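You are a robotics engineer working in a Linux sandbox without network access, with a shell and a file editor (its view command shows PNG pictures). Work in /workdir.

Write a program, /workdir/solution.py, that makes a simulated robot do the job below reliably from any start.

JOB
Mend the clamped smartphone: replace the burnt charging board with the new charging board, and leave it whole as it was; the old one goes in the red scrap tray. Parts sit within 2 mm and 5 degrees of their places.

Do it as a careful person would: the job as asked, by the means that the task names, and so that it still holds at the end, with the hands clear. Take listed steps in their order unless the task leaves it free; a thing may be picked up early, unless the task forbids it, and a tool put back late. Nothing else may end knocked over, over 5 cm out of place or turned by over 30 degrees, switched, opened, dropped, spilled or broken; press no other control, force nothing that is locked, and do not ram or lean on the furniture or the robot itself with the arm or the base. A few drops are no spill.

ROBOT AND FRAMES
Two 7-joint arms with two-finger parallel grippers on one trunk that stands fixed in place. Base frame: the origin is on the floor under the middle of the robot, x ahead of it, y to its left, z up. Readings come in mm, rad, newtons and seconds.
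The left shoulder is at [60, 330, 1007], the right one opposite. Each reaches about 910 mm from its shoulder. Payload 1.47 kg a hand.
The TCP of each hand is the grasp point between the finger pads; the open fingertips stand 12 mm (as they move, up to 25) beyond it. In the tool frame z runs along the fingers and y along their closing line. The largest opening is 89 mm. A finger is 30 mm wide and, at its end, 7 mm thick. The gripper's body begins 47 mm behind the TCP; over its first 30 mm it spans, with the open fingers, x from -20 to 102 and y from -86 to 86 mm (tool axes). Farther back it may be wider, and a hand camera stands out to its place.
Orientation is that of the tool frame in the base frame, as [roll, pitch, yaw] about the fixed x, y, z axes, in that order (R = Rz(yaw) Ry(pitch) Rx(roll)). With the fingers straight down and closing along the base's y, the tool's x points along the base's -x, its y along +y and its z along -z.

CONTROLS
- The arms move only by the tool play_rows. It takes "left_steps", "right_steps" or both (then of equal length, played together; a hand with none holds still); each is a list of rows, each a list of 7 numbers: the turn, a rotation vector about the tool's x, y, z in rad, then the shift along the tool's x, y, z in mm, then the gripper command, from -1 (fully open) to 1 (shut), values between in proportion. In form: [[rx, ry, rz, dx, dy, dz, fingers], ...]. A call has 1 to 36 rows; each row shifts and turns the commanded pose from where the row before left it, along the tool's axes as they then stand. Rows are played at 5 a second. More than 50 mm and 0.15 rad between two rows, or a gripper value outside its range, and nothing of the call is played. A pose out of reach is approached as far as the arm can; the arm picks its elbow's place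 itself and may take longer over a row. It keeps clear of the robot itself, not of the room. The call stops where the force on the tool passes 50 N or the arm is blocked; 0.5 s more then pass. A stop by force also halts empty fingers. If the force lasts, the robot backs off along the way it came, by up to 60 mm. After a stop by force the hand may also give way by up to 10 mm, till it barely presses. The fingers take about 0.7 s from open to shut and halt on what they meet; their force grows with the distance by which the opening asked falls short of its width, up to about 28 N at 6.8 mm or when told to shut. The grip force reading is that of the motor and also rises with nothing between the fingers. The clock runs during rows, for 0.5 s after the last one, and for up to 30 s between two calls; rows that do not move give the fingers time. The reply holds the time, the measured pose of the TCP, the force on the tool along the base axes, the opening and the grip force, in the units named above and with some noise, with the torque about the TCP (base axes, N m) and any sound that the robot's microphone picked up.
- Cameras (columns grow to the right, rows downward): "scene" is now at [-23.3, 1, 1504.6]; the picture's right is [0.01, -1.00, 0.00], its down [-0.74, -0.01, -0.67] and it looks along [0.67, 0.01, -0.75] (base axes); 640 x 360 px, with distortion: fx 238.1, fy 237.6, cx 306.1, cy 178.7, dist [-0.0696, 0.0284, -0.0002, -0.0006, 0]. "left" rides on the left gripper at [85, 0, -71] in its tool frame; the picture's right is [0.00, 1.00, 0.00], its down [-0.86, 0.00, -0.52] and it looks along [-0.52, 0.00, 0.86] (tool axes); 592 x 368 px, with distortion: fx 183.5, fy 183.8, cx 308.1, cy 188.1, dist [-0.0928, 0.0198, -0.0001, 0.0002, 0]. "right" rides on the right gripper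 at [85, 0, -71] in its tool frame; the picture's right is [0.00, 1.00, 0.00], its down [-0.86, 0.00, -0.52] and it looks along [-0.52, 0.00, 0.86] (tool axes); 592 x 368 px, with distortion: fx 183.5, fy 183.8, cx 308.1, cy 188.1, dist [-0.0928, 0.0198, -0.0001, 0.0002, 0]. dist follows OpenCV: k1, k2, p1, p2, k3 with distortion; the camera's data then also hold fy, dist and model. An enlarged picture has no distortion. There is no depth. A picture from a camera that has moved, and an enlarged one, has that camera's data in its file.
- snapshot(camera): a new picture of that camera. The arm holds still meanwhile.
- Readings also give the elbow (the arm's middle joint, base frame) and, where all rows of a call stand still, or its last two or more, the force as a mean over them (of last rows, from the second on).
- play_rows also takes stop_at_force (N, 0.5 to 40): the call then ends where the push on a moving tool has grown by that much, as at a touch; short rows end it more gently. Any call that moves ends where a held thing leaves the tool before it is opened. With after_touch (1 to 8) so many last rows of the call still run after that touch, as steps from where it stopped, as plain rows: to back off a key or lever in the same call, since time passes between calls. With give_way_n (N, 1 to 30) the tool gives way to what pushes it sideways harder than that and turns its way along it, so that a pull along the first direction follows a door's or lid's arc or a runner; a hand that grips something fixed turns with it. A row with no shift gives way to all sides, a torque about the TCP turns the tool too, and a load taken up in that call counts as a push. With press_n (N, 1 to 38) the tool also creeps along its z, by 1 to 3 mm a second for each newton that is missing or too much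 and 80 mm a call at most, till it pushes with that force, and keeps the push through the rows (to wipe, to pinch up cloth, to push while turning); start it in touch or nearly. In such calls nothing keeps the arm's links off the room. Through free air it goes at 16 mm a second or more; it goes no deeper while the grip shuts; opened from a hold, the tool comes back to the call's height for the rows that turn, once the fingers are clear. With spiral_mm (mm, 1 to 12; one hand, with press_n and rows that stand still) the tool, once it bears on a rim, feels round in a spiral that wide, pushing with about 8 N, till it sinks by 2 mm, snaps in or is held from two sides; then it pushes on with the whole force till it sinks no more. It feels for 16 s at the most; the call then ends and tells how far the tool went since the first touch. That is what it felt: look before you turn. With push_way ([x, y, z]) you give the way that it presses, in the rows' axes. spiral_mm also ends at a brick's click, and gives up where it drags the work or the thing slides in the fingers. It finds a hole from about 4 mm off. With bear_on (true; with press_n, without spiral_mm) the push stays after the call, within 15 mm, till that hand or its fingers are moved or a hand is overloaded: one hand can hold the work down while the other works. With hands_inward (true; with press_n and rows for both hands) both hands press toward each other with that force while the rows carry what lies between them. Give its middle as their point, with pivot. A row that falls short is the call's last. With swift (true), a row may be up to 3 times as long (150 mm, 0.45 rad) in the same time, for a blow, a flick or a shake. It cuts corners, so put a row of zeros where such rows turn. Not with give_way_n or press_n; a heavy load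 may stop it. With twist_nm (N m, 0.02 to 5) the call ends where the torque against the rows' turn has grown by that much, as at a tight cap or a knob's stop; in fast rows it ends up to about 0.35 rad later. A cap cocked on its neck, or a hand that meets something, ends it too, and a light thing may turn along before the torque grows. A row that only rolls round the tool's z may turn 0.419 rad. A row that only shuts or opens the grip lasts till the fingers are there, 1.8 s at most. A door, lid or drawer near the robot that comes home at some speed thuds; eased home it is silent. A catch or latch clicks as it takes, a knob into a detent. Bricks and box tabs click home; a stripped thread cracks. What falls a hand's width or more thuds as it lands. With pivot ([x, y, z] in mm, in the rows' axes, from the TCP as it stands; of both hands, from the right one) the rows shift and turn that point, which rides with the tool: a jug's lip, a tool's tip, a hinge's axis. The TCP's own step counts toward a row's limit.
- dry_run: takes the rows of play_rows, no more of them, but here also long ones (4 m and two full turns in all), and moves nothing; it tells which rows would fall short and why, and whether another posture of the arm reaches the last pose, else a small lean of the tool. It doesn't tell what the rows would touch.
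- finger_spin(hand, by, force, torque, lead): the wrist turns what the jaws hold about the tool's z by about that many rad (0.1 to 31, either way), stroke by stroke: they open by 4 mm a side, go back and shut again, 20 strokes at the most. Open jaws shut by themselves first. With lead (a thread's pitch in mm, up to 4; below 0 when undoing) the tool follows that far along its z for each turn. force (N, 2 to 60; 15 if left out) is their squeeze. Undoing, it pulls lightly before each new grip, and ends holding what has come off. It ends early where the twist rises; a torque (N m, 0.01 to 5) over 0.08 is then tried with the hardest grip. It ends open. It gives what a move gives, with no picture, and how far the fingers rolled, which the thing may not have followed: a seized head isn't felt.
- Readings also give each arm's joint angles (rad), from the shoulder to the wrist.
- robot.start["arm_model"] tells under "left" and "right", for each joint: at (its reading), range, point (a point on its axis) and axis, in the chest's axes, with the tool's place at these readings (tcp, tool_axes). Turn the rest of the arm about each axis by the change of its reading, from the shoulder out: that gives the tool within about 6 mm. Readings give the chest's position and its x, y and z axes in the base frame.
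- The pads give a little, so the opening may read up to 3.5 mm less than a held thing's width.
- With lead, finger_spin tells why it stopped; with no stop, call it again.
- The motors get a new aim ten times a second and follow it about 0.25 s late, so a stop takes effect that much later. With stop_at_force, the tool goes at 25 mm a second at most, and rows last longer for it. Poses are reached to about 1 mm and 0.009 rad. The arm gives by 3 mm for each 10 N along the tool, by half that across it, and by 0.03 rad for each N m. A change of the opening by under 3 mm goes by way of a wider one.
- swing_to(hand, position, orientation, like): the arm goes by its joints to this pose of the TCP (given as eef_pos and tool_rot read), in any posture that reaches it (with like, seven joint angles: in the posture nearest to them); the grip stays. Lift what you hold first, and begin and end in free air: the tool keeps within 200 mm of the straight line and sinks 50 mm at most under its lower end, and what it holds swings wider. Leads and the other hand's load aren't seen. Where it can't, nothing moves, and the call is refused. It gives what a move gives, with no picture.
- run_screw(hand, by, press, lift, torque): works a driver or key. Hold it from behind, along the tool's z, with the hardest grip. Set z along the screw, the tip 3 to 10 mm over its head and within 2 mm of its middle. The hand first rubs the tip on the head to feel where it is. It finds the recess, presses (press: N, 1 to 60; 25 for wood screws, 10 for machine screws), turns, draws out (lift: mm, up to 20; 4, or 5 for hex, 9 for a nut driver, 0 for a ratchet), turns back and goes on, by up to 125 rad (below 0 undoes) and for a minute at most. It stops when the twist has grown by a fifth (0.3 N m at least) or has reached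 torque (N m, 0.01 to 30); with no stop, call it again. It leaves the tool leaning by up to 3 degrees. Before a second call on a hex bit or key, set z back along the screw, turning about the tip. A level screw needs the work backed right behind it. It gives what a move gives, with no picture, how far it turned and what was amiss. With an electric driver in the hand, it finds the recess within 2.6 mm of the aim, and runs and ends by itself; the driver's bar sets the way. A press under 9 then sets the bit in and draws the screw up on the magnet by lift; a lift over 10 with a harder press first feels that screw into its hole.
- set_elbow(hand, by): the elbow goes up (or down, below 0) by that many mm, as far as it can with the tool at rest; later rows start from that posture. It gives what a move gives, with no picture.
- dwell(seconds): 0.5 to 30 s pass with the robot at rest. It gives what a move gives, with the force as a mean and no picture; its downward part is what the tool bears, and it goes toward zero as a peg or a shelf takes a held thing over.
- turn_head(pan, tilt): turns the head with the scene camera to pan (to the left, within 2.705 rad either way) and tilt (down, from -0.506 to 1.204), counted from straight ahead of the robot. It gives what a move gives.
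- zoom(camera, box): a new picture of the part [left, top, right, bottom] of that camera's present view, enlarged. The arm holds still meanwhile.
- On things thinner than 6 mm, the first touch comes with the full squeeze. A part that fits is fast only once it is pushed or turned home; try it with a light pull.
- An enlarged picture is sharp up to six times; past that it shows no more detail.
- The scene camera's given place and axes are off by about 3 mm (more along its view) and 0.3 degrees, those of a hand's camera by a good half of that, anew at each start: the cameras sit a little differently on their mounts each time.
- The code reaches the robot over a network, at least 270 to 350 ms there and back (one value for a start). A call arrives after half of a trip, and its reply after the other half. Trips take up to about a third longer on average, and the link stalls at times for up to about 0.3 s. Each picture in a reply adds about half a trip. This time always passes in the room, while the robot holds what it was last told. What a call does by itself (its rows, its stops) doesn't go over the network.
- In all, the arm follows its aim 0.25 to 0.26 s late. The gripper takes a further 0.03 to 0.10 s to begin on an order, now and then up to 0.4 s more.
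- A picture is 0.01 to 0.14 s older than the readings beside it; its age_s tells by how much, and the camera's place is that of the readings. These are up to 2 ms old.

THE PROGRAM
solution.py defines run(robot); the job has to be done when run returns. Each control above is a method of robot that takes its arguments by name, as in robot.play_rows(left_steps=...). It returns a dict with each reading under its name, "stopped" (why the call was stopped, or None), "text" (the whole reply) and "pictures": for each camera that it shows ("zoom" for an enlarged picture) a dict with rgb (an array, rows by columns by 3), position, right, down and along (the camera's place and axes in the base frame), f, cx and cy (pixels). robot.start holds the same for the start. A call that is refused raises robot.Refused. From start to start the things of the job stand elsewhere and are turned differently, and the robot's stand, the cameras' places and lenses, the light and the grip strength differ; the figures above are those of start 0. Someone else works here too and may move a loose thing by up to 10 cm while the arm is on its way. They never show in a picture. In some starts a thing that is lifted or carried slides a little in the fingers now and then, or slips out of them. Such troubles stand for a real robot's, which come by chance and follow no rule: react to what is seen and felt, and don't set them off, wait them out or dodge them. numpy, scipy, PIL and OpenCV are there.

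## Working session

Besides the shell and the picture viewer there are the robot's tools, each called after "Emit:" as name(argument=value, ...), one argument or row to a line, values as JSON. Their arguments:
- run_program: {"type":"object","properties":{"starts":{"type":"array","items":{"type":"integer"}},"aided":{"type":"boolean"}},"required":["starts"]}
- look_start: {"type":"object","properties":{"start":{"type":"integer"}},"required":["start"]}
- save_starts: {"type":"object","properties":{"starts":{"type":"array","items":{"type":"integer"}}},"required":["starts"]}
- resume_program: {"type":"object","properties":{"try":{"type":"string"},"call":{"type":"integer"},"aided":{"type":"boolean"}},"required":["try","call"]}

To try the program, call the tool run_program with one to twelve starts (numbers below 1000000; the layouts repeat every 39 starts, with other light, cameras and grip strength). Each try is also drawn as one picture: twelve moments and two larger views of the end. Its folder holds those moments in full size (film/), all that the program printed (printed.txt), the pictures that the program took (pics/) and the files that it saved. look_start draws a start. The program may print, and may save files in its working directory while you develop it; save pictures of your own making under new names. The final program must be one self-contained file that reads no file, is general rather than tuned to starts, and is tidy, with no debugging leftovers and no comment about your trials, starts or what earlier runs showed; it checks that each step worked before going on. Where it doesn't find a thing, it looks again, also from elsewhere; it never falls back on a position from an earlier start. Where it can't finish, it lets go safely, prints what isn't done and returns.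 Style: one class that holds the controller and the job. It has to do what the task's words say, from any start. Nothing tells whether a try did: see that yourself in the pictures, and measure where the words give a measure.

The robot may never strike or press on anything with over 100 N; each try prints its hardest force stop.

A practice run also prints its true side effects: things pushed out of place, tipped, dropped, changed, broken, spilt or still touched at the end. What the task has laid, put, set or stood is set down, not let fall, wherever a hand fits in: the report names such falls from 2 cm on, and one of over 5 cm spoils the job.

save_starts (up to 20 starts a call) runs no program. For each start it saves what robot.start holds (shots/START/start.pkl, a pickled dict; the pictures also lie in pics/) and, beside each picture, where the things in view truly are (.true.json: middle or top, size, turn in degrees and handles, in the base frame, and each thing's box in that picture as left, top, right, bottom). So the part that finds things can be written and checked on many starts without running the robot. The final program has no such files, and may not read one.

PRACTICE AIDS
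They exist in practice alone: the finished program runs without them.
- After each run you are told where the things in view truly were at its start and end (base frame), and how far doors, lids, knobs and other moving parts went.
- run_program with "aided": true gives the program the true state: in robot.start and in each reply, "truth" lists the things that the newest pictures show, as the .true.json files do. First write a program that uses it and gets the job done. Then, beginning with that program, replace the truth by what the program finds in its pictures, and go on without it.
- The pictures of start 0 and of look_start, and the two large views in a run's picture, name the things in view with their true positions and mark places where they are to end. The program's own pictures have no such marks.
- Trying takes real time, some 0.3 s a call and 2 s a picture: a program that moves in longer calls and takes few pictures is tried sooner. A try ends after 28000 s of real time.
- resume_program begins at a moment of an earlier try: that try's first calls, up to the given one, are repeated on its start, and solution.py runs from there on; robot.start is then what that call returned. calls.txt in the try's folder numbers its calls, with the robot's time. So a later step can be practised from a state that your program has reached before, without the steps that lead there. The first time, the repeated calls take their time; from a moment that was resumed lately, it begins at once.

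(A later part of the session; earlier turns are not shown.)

```bash
cd /workdir && cat > dev/log.sh <<'E'
#!/bin/bash
grep -v "^ *$" /workdir/runs/$1/printed.txt | sed -e 's/array(//g; s/np.float64(//g; s/[()]//g; s/, */,/g; s/  */ /g; s/\[ /[/g; s/ \]/]/g' -e "s/'//g" -e 's/the force on the tool changed by as much.*/touch/; s/stopped in row/row/' | cut -c1-${2:-230}
E
chmod +x dev/log.sh; dev/log.sh 014_start0
```

```text
 #15 t26.0 [row 6 left hand: touch
#16 t27.6 feel_bench 740.2022800151161 
#29 t55.1 calibrate left,,[620.03 -60.05 760.2] y-0.0 l0.0,[83.21,-1.13,-71.15] [0.97,0.97,0.97,0.97,0.99,0.99,0.97,0.97]
#45 t93.5 calibrate right,,[619.91 -59.91 760.2] y-0.5 l0.0,[89.55,2.93,-71.02] [0.99,0.99,0.97,0.97,0.97,0.97,0.97,0.97]
#47 t98.2 at_rest [620.01 -60.56 760.14] y-0.8 l1.0,->,[620.03 -60.59 760.2] y-0.6 l0.0 [0.96]
#47 t98.2 find ringer,right,[620.03 -60.59 760.2] y-0.6 l0.0,[628.83,-80.18,763.85],[629.0,-79.0,764.0],-90.0,0 [0.96,0.96]
#47 t98.2 plan_grip True,0,0.0,74,[628.81 -82.18 787.05] y-90.6 l0.0,545 
#50 t102.6 at_rest [620.53 -61.7 757.66] y-0.5 l2.1,->,[620.43 -59.83 760.2] y-0.5 l0.0 [0.96]
#54 t110.2 ease [-0.3 ,0.63,0.75],miss,[0.11,-0.3 ,0.05] 
 #56 t114.3 [heard: pop]
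#56 t114.3 pick 32.0,off,[-0. ,0.29,-0.05],[0.384,0.703,0.033,1.545,-0.026,0.894,-1.138] [0.96,0.96,0.92,0.96]
 #60 t122.5 [row 6 right hand: touch
 let go at [-69.04 -32.42 -21.16] y0.1 l0.1 F [0.0,0.4,-0.6] gap 32.0 snap False
Done: take the ringer out
#65 t129.7 at_rest [619.84 -60.8 759.26] y-0.5 l0.5,->,[619.53 -60.18 760.2] y-0.6 l0.0 [1.0]
#65 t129.7 find flex clip,right,[619.53 -60.18 760.2] y-0.6 l0.0,[631.63,-51.31,763.55],[632.0,-51.0,764.0],-90.0,0 [1.0,1.0]
#65 t129.7 plan_grip True,1,-0.075,38,[641.03 -51.41 788.03] y179.4 l4.3,552 
#68 t136.2 at_rest [619.67 -60.08 760.01] y-0.5 l0.4,->,[619.99 -59.89 760.2] y-0.7 l0.0 [0.96]
#72 t143.8 ease [0.89,-0.04,0.17],miss,[-0.45,-0.2 ,0.27] 
 #74 t147.8 [heard: pop]
#74 t147.8 pick 14.0,off,[0.44,-0. ,-0.29],[0.621,0.75,-0.213,1.499,0.147,0.845,0.387] [1.0,1.0,0.91,0.96]
 #78 t156.2 [row 5 right hand: touch
 let go at [-71.38 -109.84 -21.1] y0.3 l0.3 F [1.0,-1.1,0.6] gap 14.0 snap False
Done: take the flex clip out
#86 t173.8 at_rest [619.41 -61.02 762.43] y0.2 l1.2,->,[620.09 -59.63 760.2] y0.4 l0.0 [0.6]
#86 t173.8 find burnt board,left,[620.09 -59.63 760.2] y0.4 l0.0,[619.84,-59.64,763.2],[619.0,-60.0,763.0],-90.0,0 [0.7,0.6]
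#86 t173.8 plan_grip True,1,0.0,53,[617.85 -31.85 787.54] y-179.6 l0.0,590 
#89 t180.7 at_rest [619.9 -60.16 760.76] y0.1 l0.4,->,[619.57 -60.25 760.2] y0.0 l0.0 [0.67]
#95 t191.5 ease [0.91,1.32,-1.12],miss,[0.19,0.44,-0.14] 
#97 t195.6 pick 8.0,off,[-0.19,-0. ,0.14],[0.67,0.873,-0.141,1.257,0.122,1.023,0.518] [0.7,0.6,0.62,0.67]
 #102 t205.5 [row 6 left hand: touch
 let go at [47.72 268.06 -16.29] y0.2 l0.2 F [-0.8,0.5,1.2] gap 8.0 snap False
#107 t215.1 check_scrapped [667.17 208.34 740.2] y179.8 l0.0,[669.9 207.48 745.38] y0.1 l1.9,[670.0,208.0,747.0],-90.0,0 [0.69,0.67,0.4]
Done: put the burnt board in the scrap tray
#112 t226.1 at_rest [565.24 -270.39 740.83] y-139.3 l1.0,->,[565.41 -270.74 740.2] y-139.3 l0.0 [0.73]
#112 t226.1 find new board,right,[565.41 -270.74 740.2] y-139.3 l0.0,[565.6 ,-270.58,743.2],[566.0,-270.0,743.0],131.0,0 [0.74,0.73]
#112 t226.1 plan_grip True,1,0.0,53,[585.08 -290.49 767.54] y-139.3 l0.0,451 
#116 t233.8 at_rest [564.7 -270.15 738.76] y-139.4 l0.9,->,[565.8 -269.63 740.2] y-139.2 l0.0 [0.8]
#120 t241.4 ease [-0.85,-0.38,0.28],miss,[0.68,0.44,0.07] 
#122 t245.3 pick 8.0,off,[0.8 ,0. ,-0.05],[0.374,0.492,-0.309,2.007,0.236,0.672,-0.798] [0.74,0.73,0.44,0.8]
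#125 t252.8 look_in_hand moved,[-0.32,0.35,0.],[0.03,-0.05,-0.52],[620.18,-59.15,778.49],[621.0,-59.0,778.0],-90.0,0 [0.81]
#134 t268.1 ease [0.76,-0.12,0.64],miss,[0.01,0.51,0.32,0.13,0.49,0.5] 
 #135 t270.5 [row 8 right hand: touch
 let go at [0.24 0.6 0.08] y0.2 l0.3 F [0.6,0.8,0.6] gap 8.0 snap False
#138 t274.2 check_seated [620.0,-59.0,763.0],-90.0,0 [0.65]
Done: fit the new board
#140 t278.9 at_rest [547.36 -170. 737.76] y-0.3 l0.4,->,[546.94 -169.21 739.2] y-0.5 l0.0 [0.94]
#140 t278.9 find flex clip,right,[546.94 -169.21 739.2] y-0.5 l0.0,[559.02,-160.32,742.55],[559.0,-160.0,742.0],-90.0,0 [0.95,0.94]
#140 t278.9 plan_grip True,1,-0.075,38,[568.42 -160.4 767.03] y179.5 l4.3,443 
#144 t287.3 at_rest [547.17 -169.04 738.55] y-0.5 l1.6,->,[547.56 -169.04 739.2] y-0.4 l0.0 [0.96]
#148 t294.9 ease [-0.73,0.49,0.41],miss,[0.7 ,-0.03,0.07] 
#150 t298.9 pick 14.0,off,[-0.7,-0. ,-0.1],[0.604,0.485,-0.281,2.033,0.187,0.583,0.209] [0.95,0.94,0.87,0.96]
#153 t303.0 look_in_hand moved,[0.28,-0.07,-0.],[0.02,-0.16,0.1],[632.61,-50.96,777.75],[632.0,-51.0,778.0],-90.0,0 [0.89]
#158 t312.0 ease [-0.62,0.5 ,0.23],miss,[0.08,-0.32,0.21,0.08,-0.37,0.22] 
 #159 t314.3 [heard: snap,row 7 right hand: touch
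 let go at [0.55 0.1 0.52] y-0.2 l0.1 F [1.0,-0.2,1.0] gap 14.0 snap True
#162 t318.0 check_seated [632.0,-51.0,764.0],-90.0,0 [0.98]
Done: refit the flex clip
#164 t322.6 at_rest [550.44 -92.43 738.84] y-0.9 l0.9,->,[550.39 -92.28 739.2] y-0.8 l0.0 [1.0]
#164 t322.6 find ringer,right,[550.39 -92.28 739.2] y-0.8 l0.0,[559.13,-111.9 ,742.85],[559.0,-112.0,742.0],-90.0,0 [1.0,1.0]
#164 t322.6 plan_grip True,0,0.0,74,[559.11 -113.9 766.05] y-90.8 l0.0,468 
#168 t328.6 at_rest [550.86 -93.52 736.66] y-0.6 l2.0,->,[550.85 -91.75 739.2] y-0.6 l0.0 [0.97]
#172 t336.2 ease [0.02,-1. ,0.33],miss,[0.86,0.02,0.45] 
#174 t340.1 pick 32.0,off,[-0. ,-0.05,-0.44],[0.417,0.52,-0.007,1.929,-0.002,0.695,-1.152] [1.0,1.0,0.98,0.97]
#177 t343.9 look_in_hand moved,[0.2 ,0.41,-0.],[-0.08,-0.02,-0.24],[631.35,-78.75,777.25],[631.0,-79.0,777.0],-90.0,0 [0.96]
#184 t356.0 ease [-0.33,-1.7 ,0.66],miss,[-0. ,0.24,0.39,-0. ,0.2 ,0.4] 
 #185 t358.2 [heard: snap,row 7 right hand: touch
 let go at [0.53 0.84 0.44] y-0.1 l0.1 F [2.0,0.9,0.5] gap 32.0 snap True
#188 t361.9 check_seated [629.0,-79.0,764.0],-90.0,0 [0.95]
Done: refit the ringer
```

```bash
cd /workdir && wc -l src/*.py dev/hook.py solution.py && cat src/a_geometry.py src/b_parts.py
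```

```text
    91 src/a_geometry.py
   133 src/b_parts.py
   214 src/c_vision.py
   600 src/d_job.py
    55 dev/hook.py
  1093 solution.py
  2186 total
"""Replace the burnt charging board of the clamped phone.

Lengths are in mm and poses are 4 x 4 matrices in the robot's base frame. Every part is described
in the phone's own frame as it sits there (origin: middle of the board's underside, x towards the
battery, z up), so a part is home when its pose equals the phone's.
"""
import functools
import itertools
from types import SimpleNamespace as Record

import cv2
import numpy as np
from scipy.spatial.transform import Rotation
from scipy.stats import theilslopes

# ---------------------------------------------------------------- geometry


def frame(position=(0, 0, 0), turn=(0, 0, 0)):
    """The pose with this position and rotation vector."""
    pose = np.eye(4)
    pose[:3, :3] = Rotation.from_rotvec(turn).as_matrix()
    pose[:3, 3] = position
    return pose


def flat(position, yaw=0.0):
    return frame(position, (0, 0, yaw))


def downward(position, yaw=0.0):
    """A tool pose with the fingers straight down; at yaw 0 they close along y."""
    return flat(position, yaw) @ frame(turn=(0, np.pi, 0))


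def inverse(pose):
    return np.linalg.inv(pose)


def apply(pose, points):
    return np.asarray(points, float) @ pose[:3, :3].T + pose[:3, 3]


def raised(pose, height):
    return frame((0, 0, height)) @ pose


def nudged(pose, step, about=(0, 0, 0)):
    """The pose shifted by step[:3] and turned by step[3:] about one of its points, in its own axes."""
    about = np.asarray(about, float)
    return pose @ frame(about + step[:3], step[3:]) @ frame(-about)


def turn_between(first, second):
    return Rotation.from_matrix(first[:3, :3].T @ second[:3, :3]).as_rotvec()


def yaw_of(pose):
    return np.arctan2(-pose[0, 1], pose[1, 1])


def lean_of(pose):
    return np.arccos(min(1.0, abs(pose[2, 2])))


def box(x0, x1, y0, y1, z0, z1):
    return np.array([[x0, y0, z0], [x1, y1, z1]], float)


def box_points(solid, spacing):
    """A grid of points on the faces of a box."""
    axes = [np.linspace(a, b, int(np.ceil((b - a) / spacing)) + 1) for a, b in solid.T]
    points = np.stack(np.meshgrid(*axes), -1).reshape(-1, 3)
    return points[((points == solid[0]) | (points == solid[1])).any(1)]


def box_distance(solid, points):
    """Distance of the points from a box, below zero inside it."""
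    out = np.maximum(solid[0] - points, points - solid[1])
    return np.linalg.norm(np.maximum(out, 0), axis=1) + np.minimum(out.max(1), 0)


def hidden_by(solid, points, eye):
    """Which of the points a box hides from the eye."""
    way = eye - points
    way = way / np.linalg.norm(way, axis=1, keepdims=True) + 1e-9
    first, second = (solid[0] - points) / way, (solid[1] - points) / way
    enter, leave = np.minimum(first, second).max(1), np.maximum(first, second).min(1)
    return leave - np.maximum(enter, 0) > 0.6


# ---------------------------------------------------------------- the things of the job

YELLOW, GREEN, BROWN, LIGHT, RED = range(5)


def outline(x0, x1, y0, y1, top, colour, sign=1, radius=0.3, bottom=None, hole=False):
    """Points round a rounded rectangle whose material has more (sign 1) or less (-1) of a colour
    than what lies beside it. A row holds x, y, top, bottom, the wall's normal, colour and sign."""
    corners = np.array([[x1, y1], [x0, y1], [x0, y0], [x1, y0]]) - radius * np.array([[1, 1], [-1, 1], [-1, -1], [1, -1]])
    spacing = max(0.7, (x1 - x0 + y1 - y0) / 70)
    rows = []
    for k, (start, end) in enumerate(zip(corners, np.roll(corners, -1, 0))):
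        arc, side = int(radius * 1.8 / spacing), int(np.linalg.norm(end - start) / spacing)
        places = [(start, (k + (i + 0.5) / arc) * np.pi / 2) for i in range(arc)]
        places += [(start + (end - start) * (i + 0.5) / side, (k + 1) * np.pi / 2) for i in range(side)]
        for point, angle in places:
            normal = np.array([np.cos(angle), np.sin(angle)])
            rows.append([*(point + radius * normal), top, top if bottom is None else bottom,
                         *(-normal if hole else normal), colour, sign])
    return np.array(rows)


def bore(x, y, radius, top, colour, sign=1, bottom=None):
    return outline(x - radius, x + radius, y - radius, y + radius, top, colour, sign, radius, bottom, hole=True)


def board(name, colour, levels):
    jack, socket = box(-10.9, 6.8, 24, 31.6, 1, 6), box(-12, -4.8, -4.3, 4.3, 1, 3.7)
    edges = np.vstack([
        outline(-11.5, 11.5, -32, 32, 1, colour, radius=2, bottom=0),
        outline(*jack[:, :2].T.ravel(), 6, colour, -1, bottom=1),
        outline(*socket[:, :2].T.ravel(), 3.7, colour, -1, radius=1, bottom=1),
        bore(5, 9, 1.6, 1, colour, bottom=0), bore(-1, -21, 1.6, 1, colour, bottom=0)])
    return Record(name=name, edges=edges, solids=[jack, box(-11.5, 11.5, -32, 32, 0, 1), socket], centre=np.array([0, 0, 1.0]),
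                  mark=Record(colour=colour, levels=levels, middle=(0, 0, 1), size=(23, 62)), holes=[(5, 9, 0), (-1, -21, 0)],
                  seating=Record(axis=1, offset=0.0, height=2.1, lean=0.0), snaps=False, pose=None)


def ringer():
    edges = np.vstack([
        outline(4, 14, -22, -10.5, 6.6, YELLOW), outline(2, 16, -24, -8.5, 6.4, LIGHT),
        bore(-1, -21, 1.8, 6.3, LIGHT), bore(19, -21, 1.8, 6.3, LIGHT)])
    return Record(name='ringer', edges=edges, solids=[box(-7, 25, -33, -6, 1, 6.3)], centre=np.array([9, -19.5, 6.0]),
                  mark=Record(colour=YELLOW, levels=(0.09, 0.14), middle=(9, -16.25, 6.6), size=(10, 11.5)),
                  holes=[(-1, -21, 1), (19, -21, 1)], seating=Record(axis=0, offset=-2.0, height=2.0, lean=0.0), snaps=True, pose=None)


def clip():
    edges = np.vstack([
        outline(9, 15, 5, 13, 5.9, YELLOW), outline(0, 24, 1.95, 16.05, 5.7, LIGHT, radius=2),
        bore(5, 9, 1.75, 5.7, LIGHT), bore(19, 9, 1.75, 5.7, LIGHT)])
    return Record(name='flex clip', edges=edges, solids=[box(0, 24, 2, 16, 1, 5.7)], centre=np.array([12, 9, 5.5]),
                  mark=Record(colour=YELLOW, levels=(0.09, 0.14), middle=(12, 9, 5.9), size=(6, 8)),
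                  holes=[(5, 9, 1), (19, 9, 1)], seating=Record(axis=1, offset=11.3, height=2.6, lean=-0.075), snaps=True, pose=None)


BENCH = 740.0      # nominal height of the bench, checked by touch
SEAT = 20.0        # the clamp holds the board's seat this far above the bench
PIN_TOP = 4.3
CLAMP = [box(-27, 153, -75, 75, -20, -12), box(-14.5, 141, -37.5, 37.5, -12, 1), box(50, 114, -51, 51, -12, 1.2),
         box(70, 94, -90, -51, -20, 4), box(35.5, 102, -28, 28, 1, 2.8), box(24, 110, 5, 13, 1, 3.1), box(104, 138, -33, 33, 1, 5)]
CLAMP += [box(x - 4, x + 4, y - 4, y + 4, -12, -10.5) for x in (-15, 141) for y in (-64, 64)]
TRAY_SIZE, TRAY_FLOOR = (85, 110), 4.0
TRAY_WALLS = [box(-43, -38, -55, 55, 0, 20), box(38, 43, -55, 55, 0, 20), box(-43, 43, -55, -50, 0, 20), box(-43, 43, 50, 55, 0, 20)]
LEAFLET_LEAN = 0.26


def bounds(part):
    corners = np.vstack(part.solids)
    return np.array([corners.min(0), corners.max(0)])


# ---------------------------------------------------------------- the hand

SIDE = {'left': 1, 'right': -1}
ELBOW_UP = [0.0, 0.0, 0.0, 2.1, 0.0, 1.3, -1.4]
STRETCH = 634.0    # shoulder to wrist, a little short of a straight arm
FULL_GAP = 89.0
SQUEEZE = 5.5      # how much less than a part's width the fingers are asked for


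def fingertip(gap):
    """How far the fingertips stand beyond the TCP; they swing on links."""
    return np.sqrt(54.7 ** 2 - (gap / 2 - 9) ** 2) - 29.4


def finger_boxes(gap):
    """Pads, their backing plates, links and knuckles, in the tool frame."""
    tip, inner = fingertip(gap), gap / 2
    one = [box(-12.5, 12.5, inner, inner + 7, -15, tip), box(-15, 15, inner, inner + 7, -15, tip - 1.5),
           box(-9, 9, inner + 7, inner + 13.5, -15, tip - 6), box(-15, 15, inner + 1, inner + 19, -47, -15),
           box(-8, 8, inner + 19, inner + 52, -62, -28)]
    return one + [np.sort(solid * (1, -1, 1), axis=0) for solid in one]


@functools.lru_cache
def hand_points(gap):
    """Points all over the hand: close together at the fingertips, sparse on its body and camera."""
    fingers = finger_boxes(gap)
    body = [box(-32, 32, -52, 52, -160, -47), box(76, 112, -18, 18, -122, -65), box(-56, -25, -18, 18, -122, -83)]
    tips = np.vstack([box_points(solid, 2.5) for solid in fingers if solid[1, 2] > 0])
    return np.vstack([tips[tips[:, 2] > fingertip(gap) - 9]] + [box_points(solid, 20) for solid in fingers + body])


def make_grip(part, axis, offset, height, lean, flip):
    """A way to hold the part's first solid, closing along its x (axis 0) or y (axis 1): the fingertips'
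    middle stands offset along the solid and at this height, and the hand leans about the closing line."""
    solid = part.solids[0]
    width = solid[1, axis] - solid[0, axis]
    opening = width + 5
    tips = flat([*solid.mean(0)[:2], height], 0.0 if axis else np.pi / 2) @ frame((offset, 0, 0), (0, lean, 0)) @ downward((0, 0, 0), flip)
    inside = np.stack(np.meshgrid(*[np.linspace(a, b, 1 if k == axis else 15) for k, (a, b) in enumerate(solid.T)]), -1)
    face = apply(inverse(tips), inside.reshape(-1, 3))
    area = np.mean((abs(face[:, 0]) < 13.5) & (face[:, 2] < -0.9)) * np.prod(solid[1] - solid[0]) / width
    return Record(tool=tips @ frame((0, 0, -max(fingertip(width), fingertip(opening)))), axis=axis, width=width,
                  opening=opening, area=area, lean=lean, seating=False)


def seating_grips(part):
    """The two grips, half a turn apart, with which the fingers have room inside the phone."""
    grips = [make_grip(part, flip=flip, **vars(part.seating)) for flip in (np.pi, 0.0)]
    for grip in grips:
        grip.seating = True
    return grips


def other_grips(part):
    """Grips that only serve to fetch a part from an awkward place, the firmest first."""
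    grips = [make_grip(part, axis, offset, 1 + room + 12.5 * abs(np.sin(lean)), lean, flip) for axis, offset, room, lean, flip in
             itertools.product((0, 1), np.arange(-16, 17, 2.0), (1.0, 1.8), np.arange(-6, 7) / 10, (np.pi, 0.0))]
    return sorted((grip for grip in grips if grip.area > 9), key=lambda grip: abs(grip.lean) - np.log(grip.area))
```

```bash
cd /workdir && cat src/c_vision.py
```

```text
# ---------------------------------------------------------------- vision

FAINTEST_EDGE = np.array([0.05, 0.05, 0.04, 0.15, 0.05])


def colour_maps(rgb):
    """How yellow, green, dark brown, light and red each pixel is."""
    r, g, b = cv2.split(cv2.GaussianBlur(rgb.astype(np.float32), (0, 0), 0.8))
    total = r + g + b + 40
    return [(np.minimum(r, g) - b) / total, (g - np.maximum(r, b)) / total,
            np.minimum(r - b, 2.2 * (g - b)) / total * 250 / (total + 50), np.log(total), (r - 2 * g) / total]


def stated_camera(picture):
    camera = frame(picture['position'])
    camera[:3, :3] = Rotation.from_matrix(np.transpose([picture[k] for k in ('right', 'down', 'along')])).as_matrix()
    return camera


def make_view(picture, camera, fingers=()):
    """An undistorted picture with its camera's pose and the fingers (pose, box) that may hide things."""
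    return Record(rgb=picture['rgb'], maps=colour_maps(picture['rgb']), f=picture['f'], camera=camera, fingers=fingers,
                  middle=np.array([picture['cx'], picture['cy']]))


def zoom_box(lens, camera, point, span):
    """The part of a camera's wide picture that shows span mm round a point."""
    local = apply(inverse(camera), point)
    ray = local[:2] / local[2]
    squared = min(ray @ ray, 3.0)
    middle = [lens['cx'], lens['cy']] + lens['f'] * ray * (1 + lens['dist'][0] * squared + lens['dist'][1] * squared ** 2)
    size = np.array(lens['rgb'].shape[1::-1]) - 1
    half = size / 2 * np.clip(lens['f'] * span / local[2] / size[1], 1 / 6, 1)
    middle = np.clip(middle, half, size - half)
    return [int(round(edge)) for edge in (*(middle - half), *(middle + half))]


def pixels(view, points, camera=None):
    camera = view.camera if camera is None else camera
    local = (points - camera[:3, 3]) @ camera[:3, :3]
    return view.middle + view.f * local[..., :2] / local[..., 2:]


def on_plane(view, places, height):
    """Where the rays through these pixels meet a level plane."""
    places = np.asarray(places, float)
    rays = np.concatenate([(places - view.middle) / view.f, np.ones_like(places[..., :1])], -1) @ view.camera[:3, :3].T
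    return view.camera[:3, 3] + rays * (height - view.camera[2, 3]) / rays[..., 2:]


def sample(image, places):
    return cv2.remap(image, places.astype(np.float32), None, cv2.INTER_LINEAR, borderMode=cv2.BORDER_REPLICATE)


def match_edges(view, shape, pose, reach, covers=()):
    """Look for the shape's visible edges up to reach mm from where the pose puts them."""
    eye = view.camera[:3, 3]
    local_eye = apply(inverse(pose), eye)
    edges = shape.edges
    facing = ((local_eye[:2] - edges[:, :2]) * edges[:, 4:6]).sum(1) > 0
    points = np.c_[edges[:, :2], np.where(facing, edges[:, 3], edges[:, 2])]
    world = apply(pose, points)
    places = pixels(view, world)
    seen = ((places > 3) & (places < np.array(view.rgb.shape[1::-1]) - 4)).all(1)
    for where, solid in [(pose, s) for s in shape.solids] + list(view.fingers) + list(covers):
        seen &= ~hidden_by(solid, apply(inverse(where), world), apply(inverse(where), eye))
    edges, points, world, places = edges[seen], points[seen], world[seen], places[seen]
    scale = view.f / np.linalg.norm(apply(pose, shape.centre) - eye)
    along = pixels(view, world + np.c_[-edges[:, 5], edges[:, 4], 0 * edges[:, 0]] @ pose[:3, :3].T) - places
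    normals = np.c_[-along[:, 1], along[:, 0]] / np.linalg.norm(along, axis=1, keepdims=True)
    half = int(np.ceil(reach * scale)) + 1
    steps = np.arange(-half - 2, half + 3)
    profiles = np.zeros((len(edges), len(steps)))
    for colour in np.unique(edges[:, 6]).astype(int):
        rows = edges[:, 6] == colour
        profiles[rows] = sample(view.maps[colour], places[rows, None] + steps[:, None] * normals[rows, None])
        profiles[rows] *= edges[rows, 7:] / FAINTEST_EDGE[colour]
    drop = profiles[:, :-4] + profiles[:, 1:-3] - profiles[:, 3:-1] - profiles[:, 4:]
    best = 1 + np.argmax((drop * (1 - 0.4 * (steps[2:-2] / half) ** 2))[:, 1:-1], 1)
    before, peak, after = (drop[np.arange(len(best)), best + k] for k in (-1, 0, 1))
    offset = best - half + np.clip((after - before) / np.maximum(2 * (2 * peak - before - after), 1e-6), -1, 1)
    found = peak > 1.3
    return Record(view=view, points=points[found], normals=normals[found], scale=scale, tried=len(edges),
                  places=(places + offset[:, None] * normals)[found], edges=edges[found])


def edge_errors(match, pose, camera=None):
    return ((pixels(match.view, apply(pose, match.points), camera) - match.places) * match.normals).sum(1) / match.scale


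def solve(errors, values, spread, tolerance, rounds=2):
    """Robust least squares for values that are expected within spread of zero."""
    for _ in range(rounds):
        now = errors(values)
        slopes = np.transpose([(errors(values + 1e-4 * unit) - now) / 1e-4 for unit in np.eye(len(values))])
        weights = 1 / (1 + (now / tolerance) ** 2) ** 2 / 0.3 ** 2
        values = values - np.linalg.solve(slopes.T @ (slopes * weights[:, None]) + np.diag(spread ** -2.0),
                                          slopes.T @ (weights * now) + values / spread ** 2)
    return values


def fit_pose(views, shape, guess, spread, reach=3.0, covers=()):
    """Fit the shape's edges to the views. Gives the pose and the share of edges that bear it out."""
    def errors(step):
        pose = nudged(guess, step, shape.centre)
        return np.concatenate([edge_errors(match, pose) for match in matches])

    step = np.zeros(6)
    for width in np.geomspace(reach, 0.6, 5):
        matches = [match_edges(view, shape, nudged(guess, step, shape.centre), width, covers) for view in views]
        step = solve(errors, step, np.asarray(spread, float), 0.6 * width)
    pose = nudged(guess, step, shape.centre)
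    shares = [(abs(edge_errors(m, pose)) < max(0.3, 0.7 / m.scale)).sum() / max(m.tried, 0.25 * len(shape.edges)) for m in matches]
    return Record(pose=pose, share=min(shares), matches=matches)


def blobs(view, colour, level):
    """The outlines, in pixels, of the regions that have more of a colour than this level."""
    mask = cv2.morphologyEx((view.maps[colour] > level).astype(np.uint8), cv2.MORPH_OPEN, np.ones((2, 2)))
    return [c[:, 0] for c in cv2.findContours(mask, cv2.RETR_EXTERNAL, cv2.CHAIN_APPROX_NONE)[0] if len(c) > 8]


def footprint(view, contour, height):
    """Middle, (width, length) and the long side's direction of a blob that lies at this height."""
    corners = cv2.boxPoints(cv2.minAreaRect(on_plane(view, contour, height)[:, :2].astype(np.float32)))
    short, long = sorted([corners[1] - corners[0], corners[2] - corners[1]], key=np.linalg.norm)
    return np.append(corners.mean(0), height), np.linalg.norm([short, long], axis=1), np.arctan2(long[1], long[0])


def guesses(view, part, floor):
    """Poses for the part that blobs of its mark's colour and size suggest, if it lies on this floor."""
    mark, known = part.mark, []
    for contour in (c for level in mark.levels for c in blobs(view, mark.colour, level)):
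        middle, size, direction = footprint(view, contour, floor + mark.middle[2] - bounds(part)[0, 2])
        if np.all(abs(np.log((size + 1e-3) / mark.size)) < 0.4) and all(np.linalg.norm(middle - other) > 2 for other in known):
            known.append(middle)
            for quarter in range(1, 5, 2 if mark.size[1] > 2 * mark.size[0] else 1):
                yield flat(middle, direction + quarter * np.pi / 2) @ frame(-np.array(mark.middle))


def phone_guesses(view, floor):
    """Poses for the phone that pairs of yellow patches, the ringer's and the clip's, suggest."""
    first, second = ringer().mark, clip().mark
    between = np.subtract(second.middle, first.middle)
    for level in first.levels:
        patches = [footprint(view, contour, floor + SEAT + first.middle[2]) for contour in blobs(view, YELLOW, level)]
        for (large, large_size, _), (small, small_size, _) in itertools.permutations([p for p in patches if 3 < p[1][0] and p[1][1] < 16], 2):
            way = small - large
            if abs(np.linalg.norm(way) - np.linalg.norm(between)) < 4 and large_size.prod() > small_size.prod():
                yield flat(large, np.arctan2(way[1], way[0]) - np.arctan2(between[1], between[0])) @ frame(-np.array(first.middle))


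def best_fit(view, shape, poses, spread, least=0.55):
    """The fit that the view bears out best, starting from each of the poses; None if there is no good one."""
    fits = [fit_pose([view], shape, pose, spread, 0.08 * np.ptp(shape.edges[:, :2], axis=0).max() + 0.5) for pose in poses]
    return max((fit for fit in fits if fit.share > least), key=lambda fit: fit.share, default=None)


def tray_in(view, floor):
    """The pose of the largest red thing in the view and whether it shows the tray's whole size."""
    contours = sorted(blobs(view, RED, 0.12), key=cv2.contourArea, reverse=True)
    pieces = [(contour, footprint(view, contour, floor + 12)) for contour in contours[:6]]
    pieces = [(contour, middle) for contour, (middle, size, _) in pieces if 8 < size[0] and size[1] < 170]
    if not pieces:
        return None, False
    near = np.vstack([contour for contour, middle in pieces if np.linalg.norm(middle - pieces[0][1]) < 90])
    middle, size, direction = footprint(view, near, floor + 12)
    return flat([*middle[:2], floor], direction + np.pi / 2), bool(np.all(abs(size - TRAY_SIZE - 8) < 20))


def plan_view(views, floor):
    """Pictures from one viewpoint joined into one that looks straight down on the bench, x up and y to the left."""
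    scale, far, left = 1.5, 900.0, 480.0
    eye = views[0].camera[:3, 3]
    x, y = np.meshgrid(np.arange(far, 440, -1 / scale), np.arange(left, -600, -1 / scale), indexing='ij')
    rgb, depth = np.zeros(x.shape + (3,), np.uint8), np.zeros(x.shape)
    for view in views:
        places = pixels(view, np.stack([x, y, np.full(x.shape, floor)], -1))
        inside = np.minimum(places, view.rgb.shape[1::-1] - places).min(-1)
        rgb[inside > depth] = sample(view.rgb, places)[inside > depth]
        depth = np.maximum(depth, inside)
    picture = dict(rgb=rgb, f=scale * (eye[2] - floor), cx=scale * (left - eye[1]), cy=scale * (far - eye[0]))
    return make_view(picture, downward(eye, np.pi / 2))


def read_bench(view, phone):
    """From the plan view: the bare parts of the bench, the leaflet's face and the wooden rest, in the phone's frame."""
    x, y = np.meshgrid(np.arange(-160, 241.0), np.arange(-440, 441.0), indexing='ij')
    rgb = cv2.GaussianBlur(sample(view.rgb, pixels(view, apply(phone, np.stack([x, y, 0 * x - SEAT], -1)))).astype(np.float32), (0, 0), 1.5)
    colour = np.log((rgb + 8) / (np.median(rgb[(abs(x + 65) < 30) & (abs(y) < 200)], axis=0) + 8))
    light, warmth, green = colour.mean(-1), colour[..., 0] - colour[..., 2], colour[..., 1] - colour[..., [0, 2]].mean(-1)
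    bare = (abs(light) < 0.55) & (abs(warmth) < 0.17) & (abs(green) < 0.1)
    bare = cv2.morphologyEx(bare.astype(np.uint8), cv2.MORPH_CLOSE, np.ones((11, 11)))

    def regions(mask):
        return [np.c_[x[c[:, 0, 1], 0], y[0, c[:, 0, 0]]].astype(np.float32) for c in
                cv2.findContours(cv2.morphologyEx(mask.astype(np.uint8), cv2.MORPH_OPEN, np.ones((3, 3))), cv2.RETR_EXTERNAL, cv2.CHAIN_APPROX_NONE)[0]]

    paper = (light > 0.15) & (warmth < -0.1) & (x > 130) & (abs(y) > 85) & (abs(y) < 300)
    columns = paper.sum(0) > 8
    foot, slant = CLAMP[0][1, 0], 0.0
    if columns.sum() > 100:
        edge = theilslopes(x[paper.argmax(0), 0][columns], y[0, columns], method='joint')
        foot, slant = edge.intercept, edge.slope
    rests = []
    for region in regions((warmth > 0.3) & (green > -0.25)):
        middle, size, angle = cv2.minAreaRect(region)
        if 18 < min(size) < 42 and 40 < max(size) < 125 and box_distance(CLAMP[0], np.array([[*middle, -15]]))[0] > 0:
            rests.append((flat([*middle, -SEAT], np.radians(angle)), box(-size[0] / 2, size[0] / 2, -size[1] / 2, size[1] / 2, 0, 8)))
    leaflet = flat((foot - 2, 0, -SEAT), -np.arctan(slant)) @ frame(turn=(0, LEAFLET_LEAN, 0)), box(0, 100, -300, 300, -50, 400)
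    front = x[np.argmax(bare[:, abs(y[0]) < 250].mean(1) > 0.6), 0]
    return Record(bare=bare, corner=np.array([x[0, 0], y[0, 0]]), front=front, back=foot, things=[leaflet] + rests)
```

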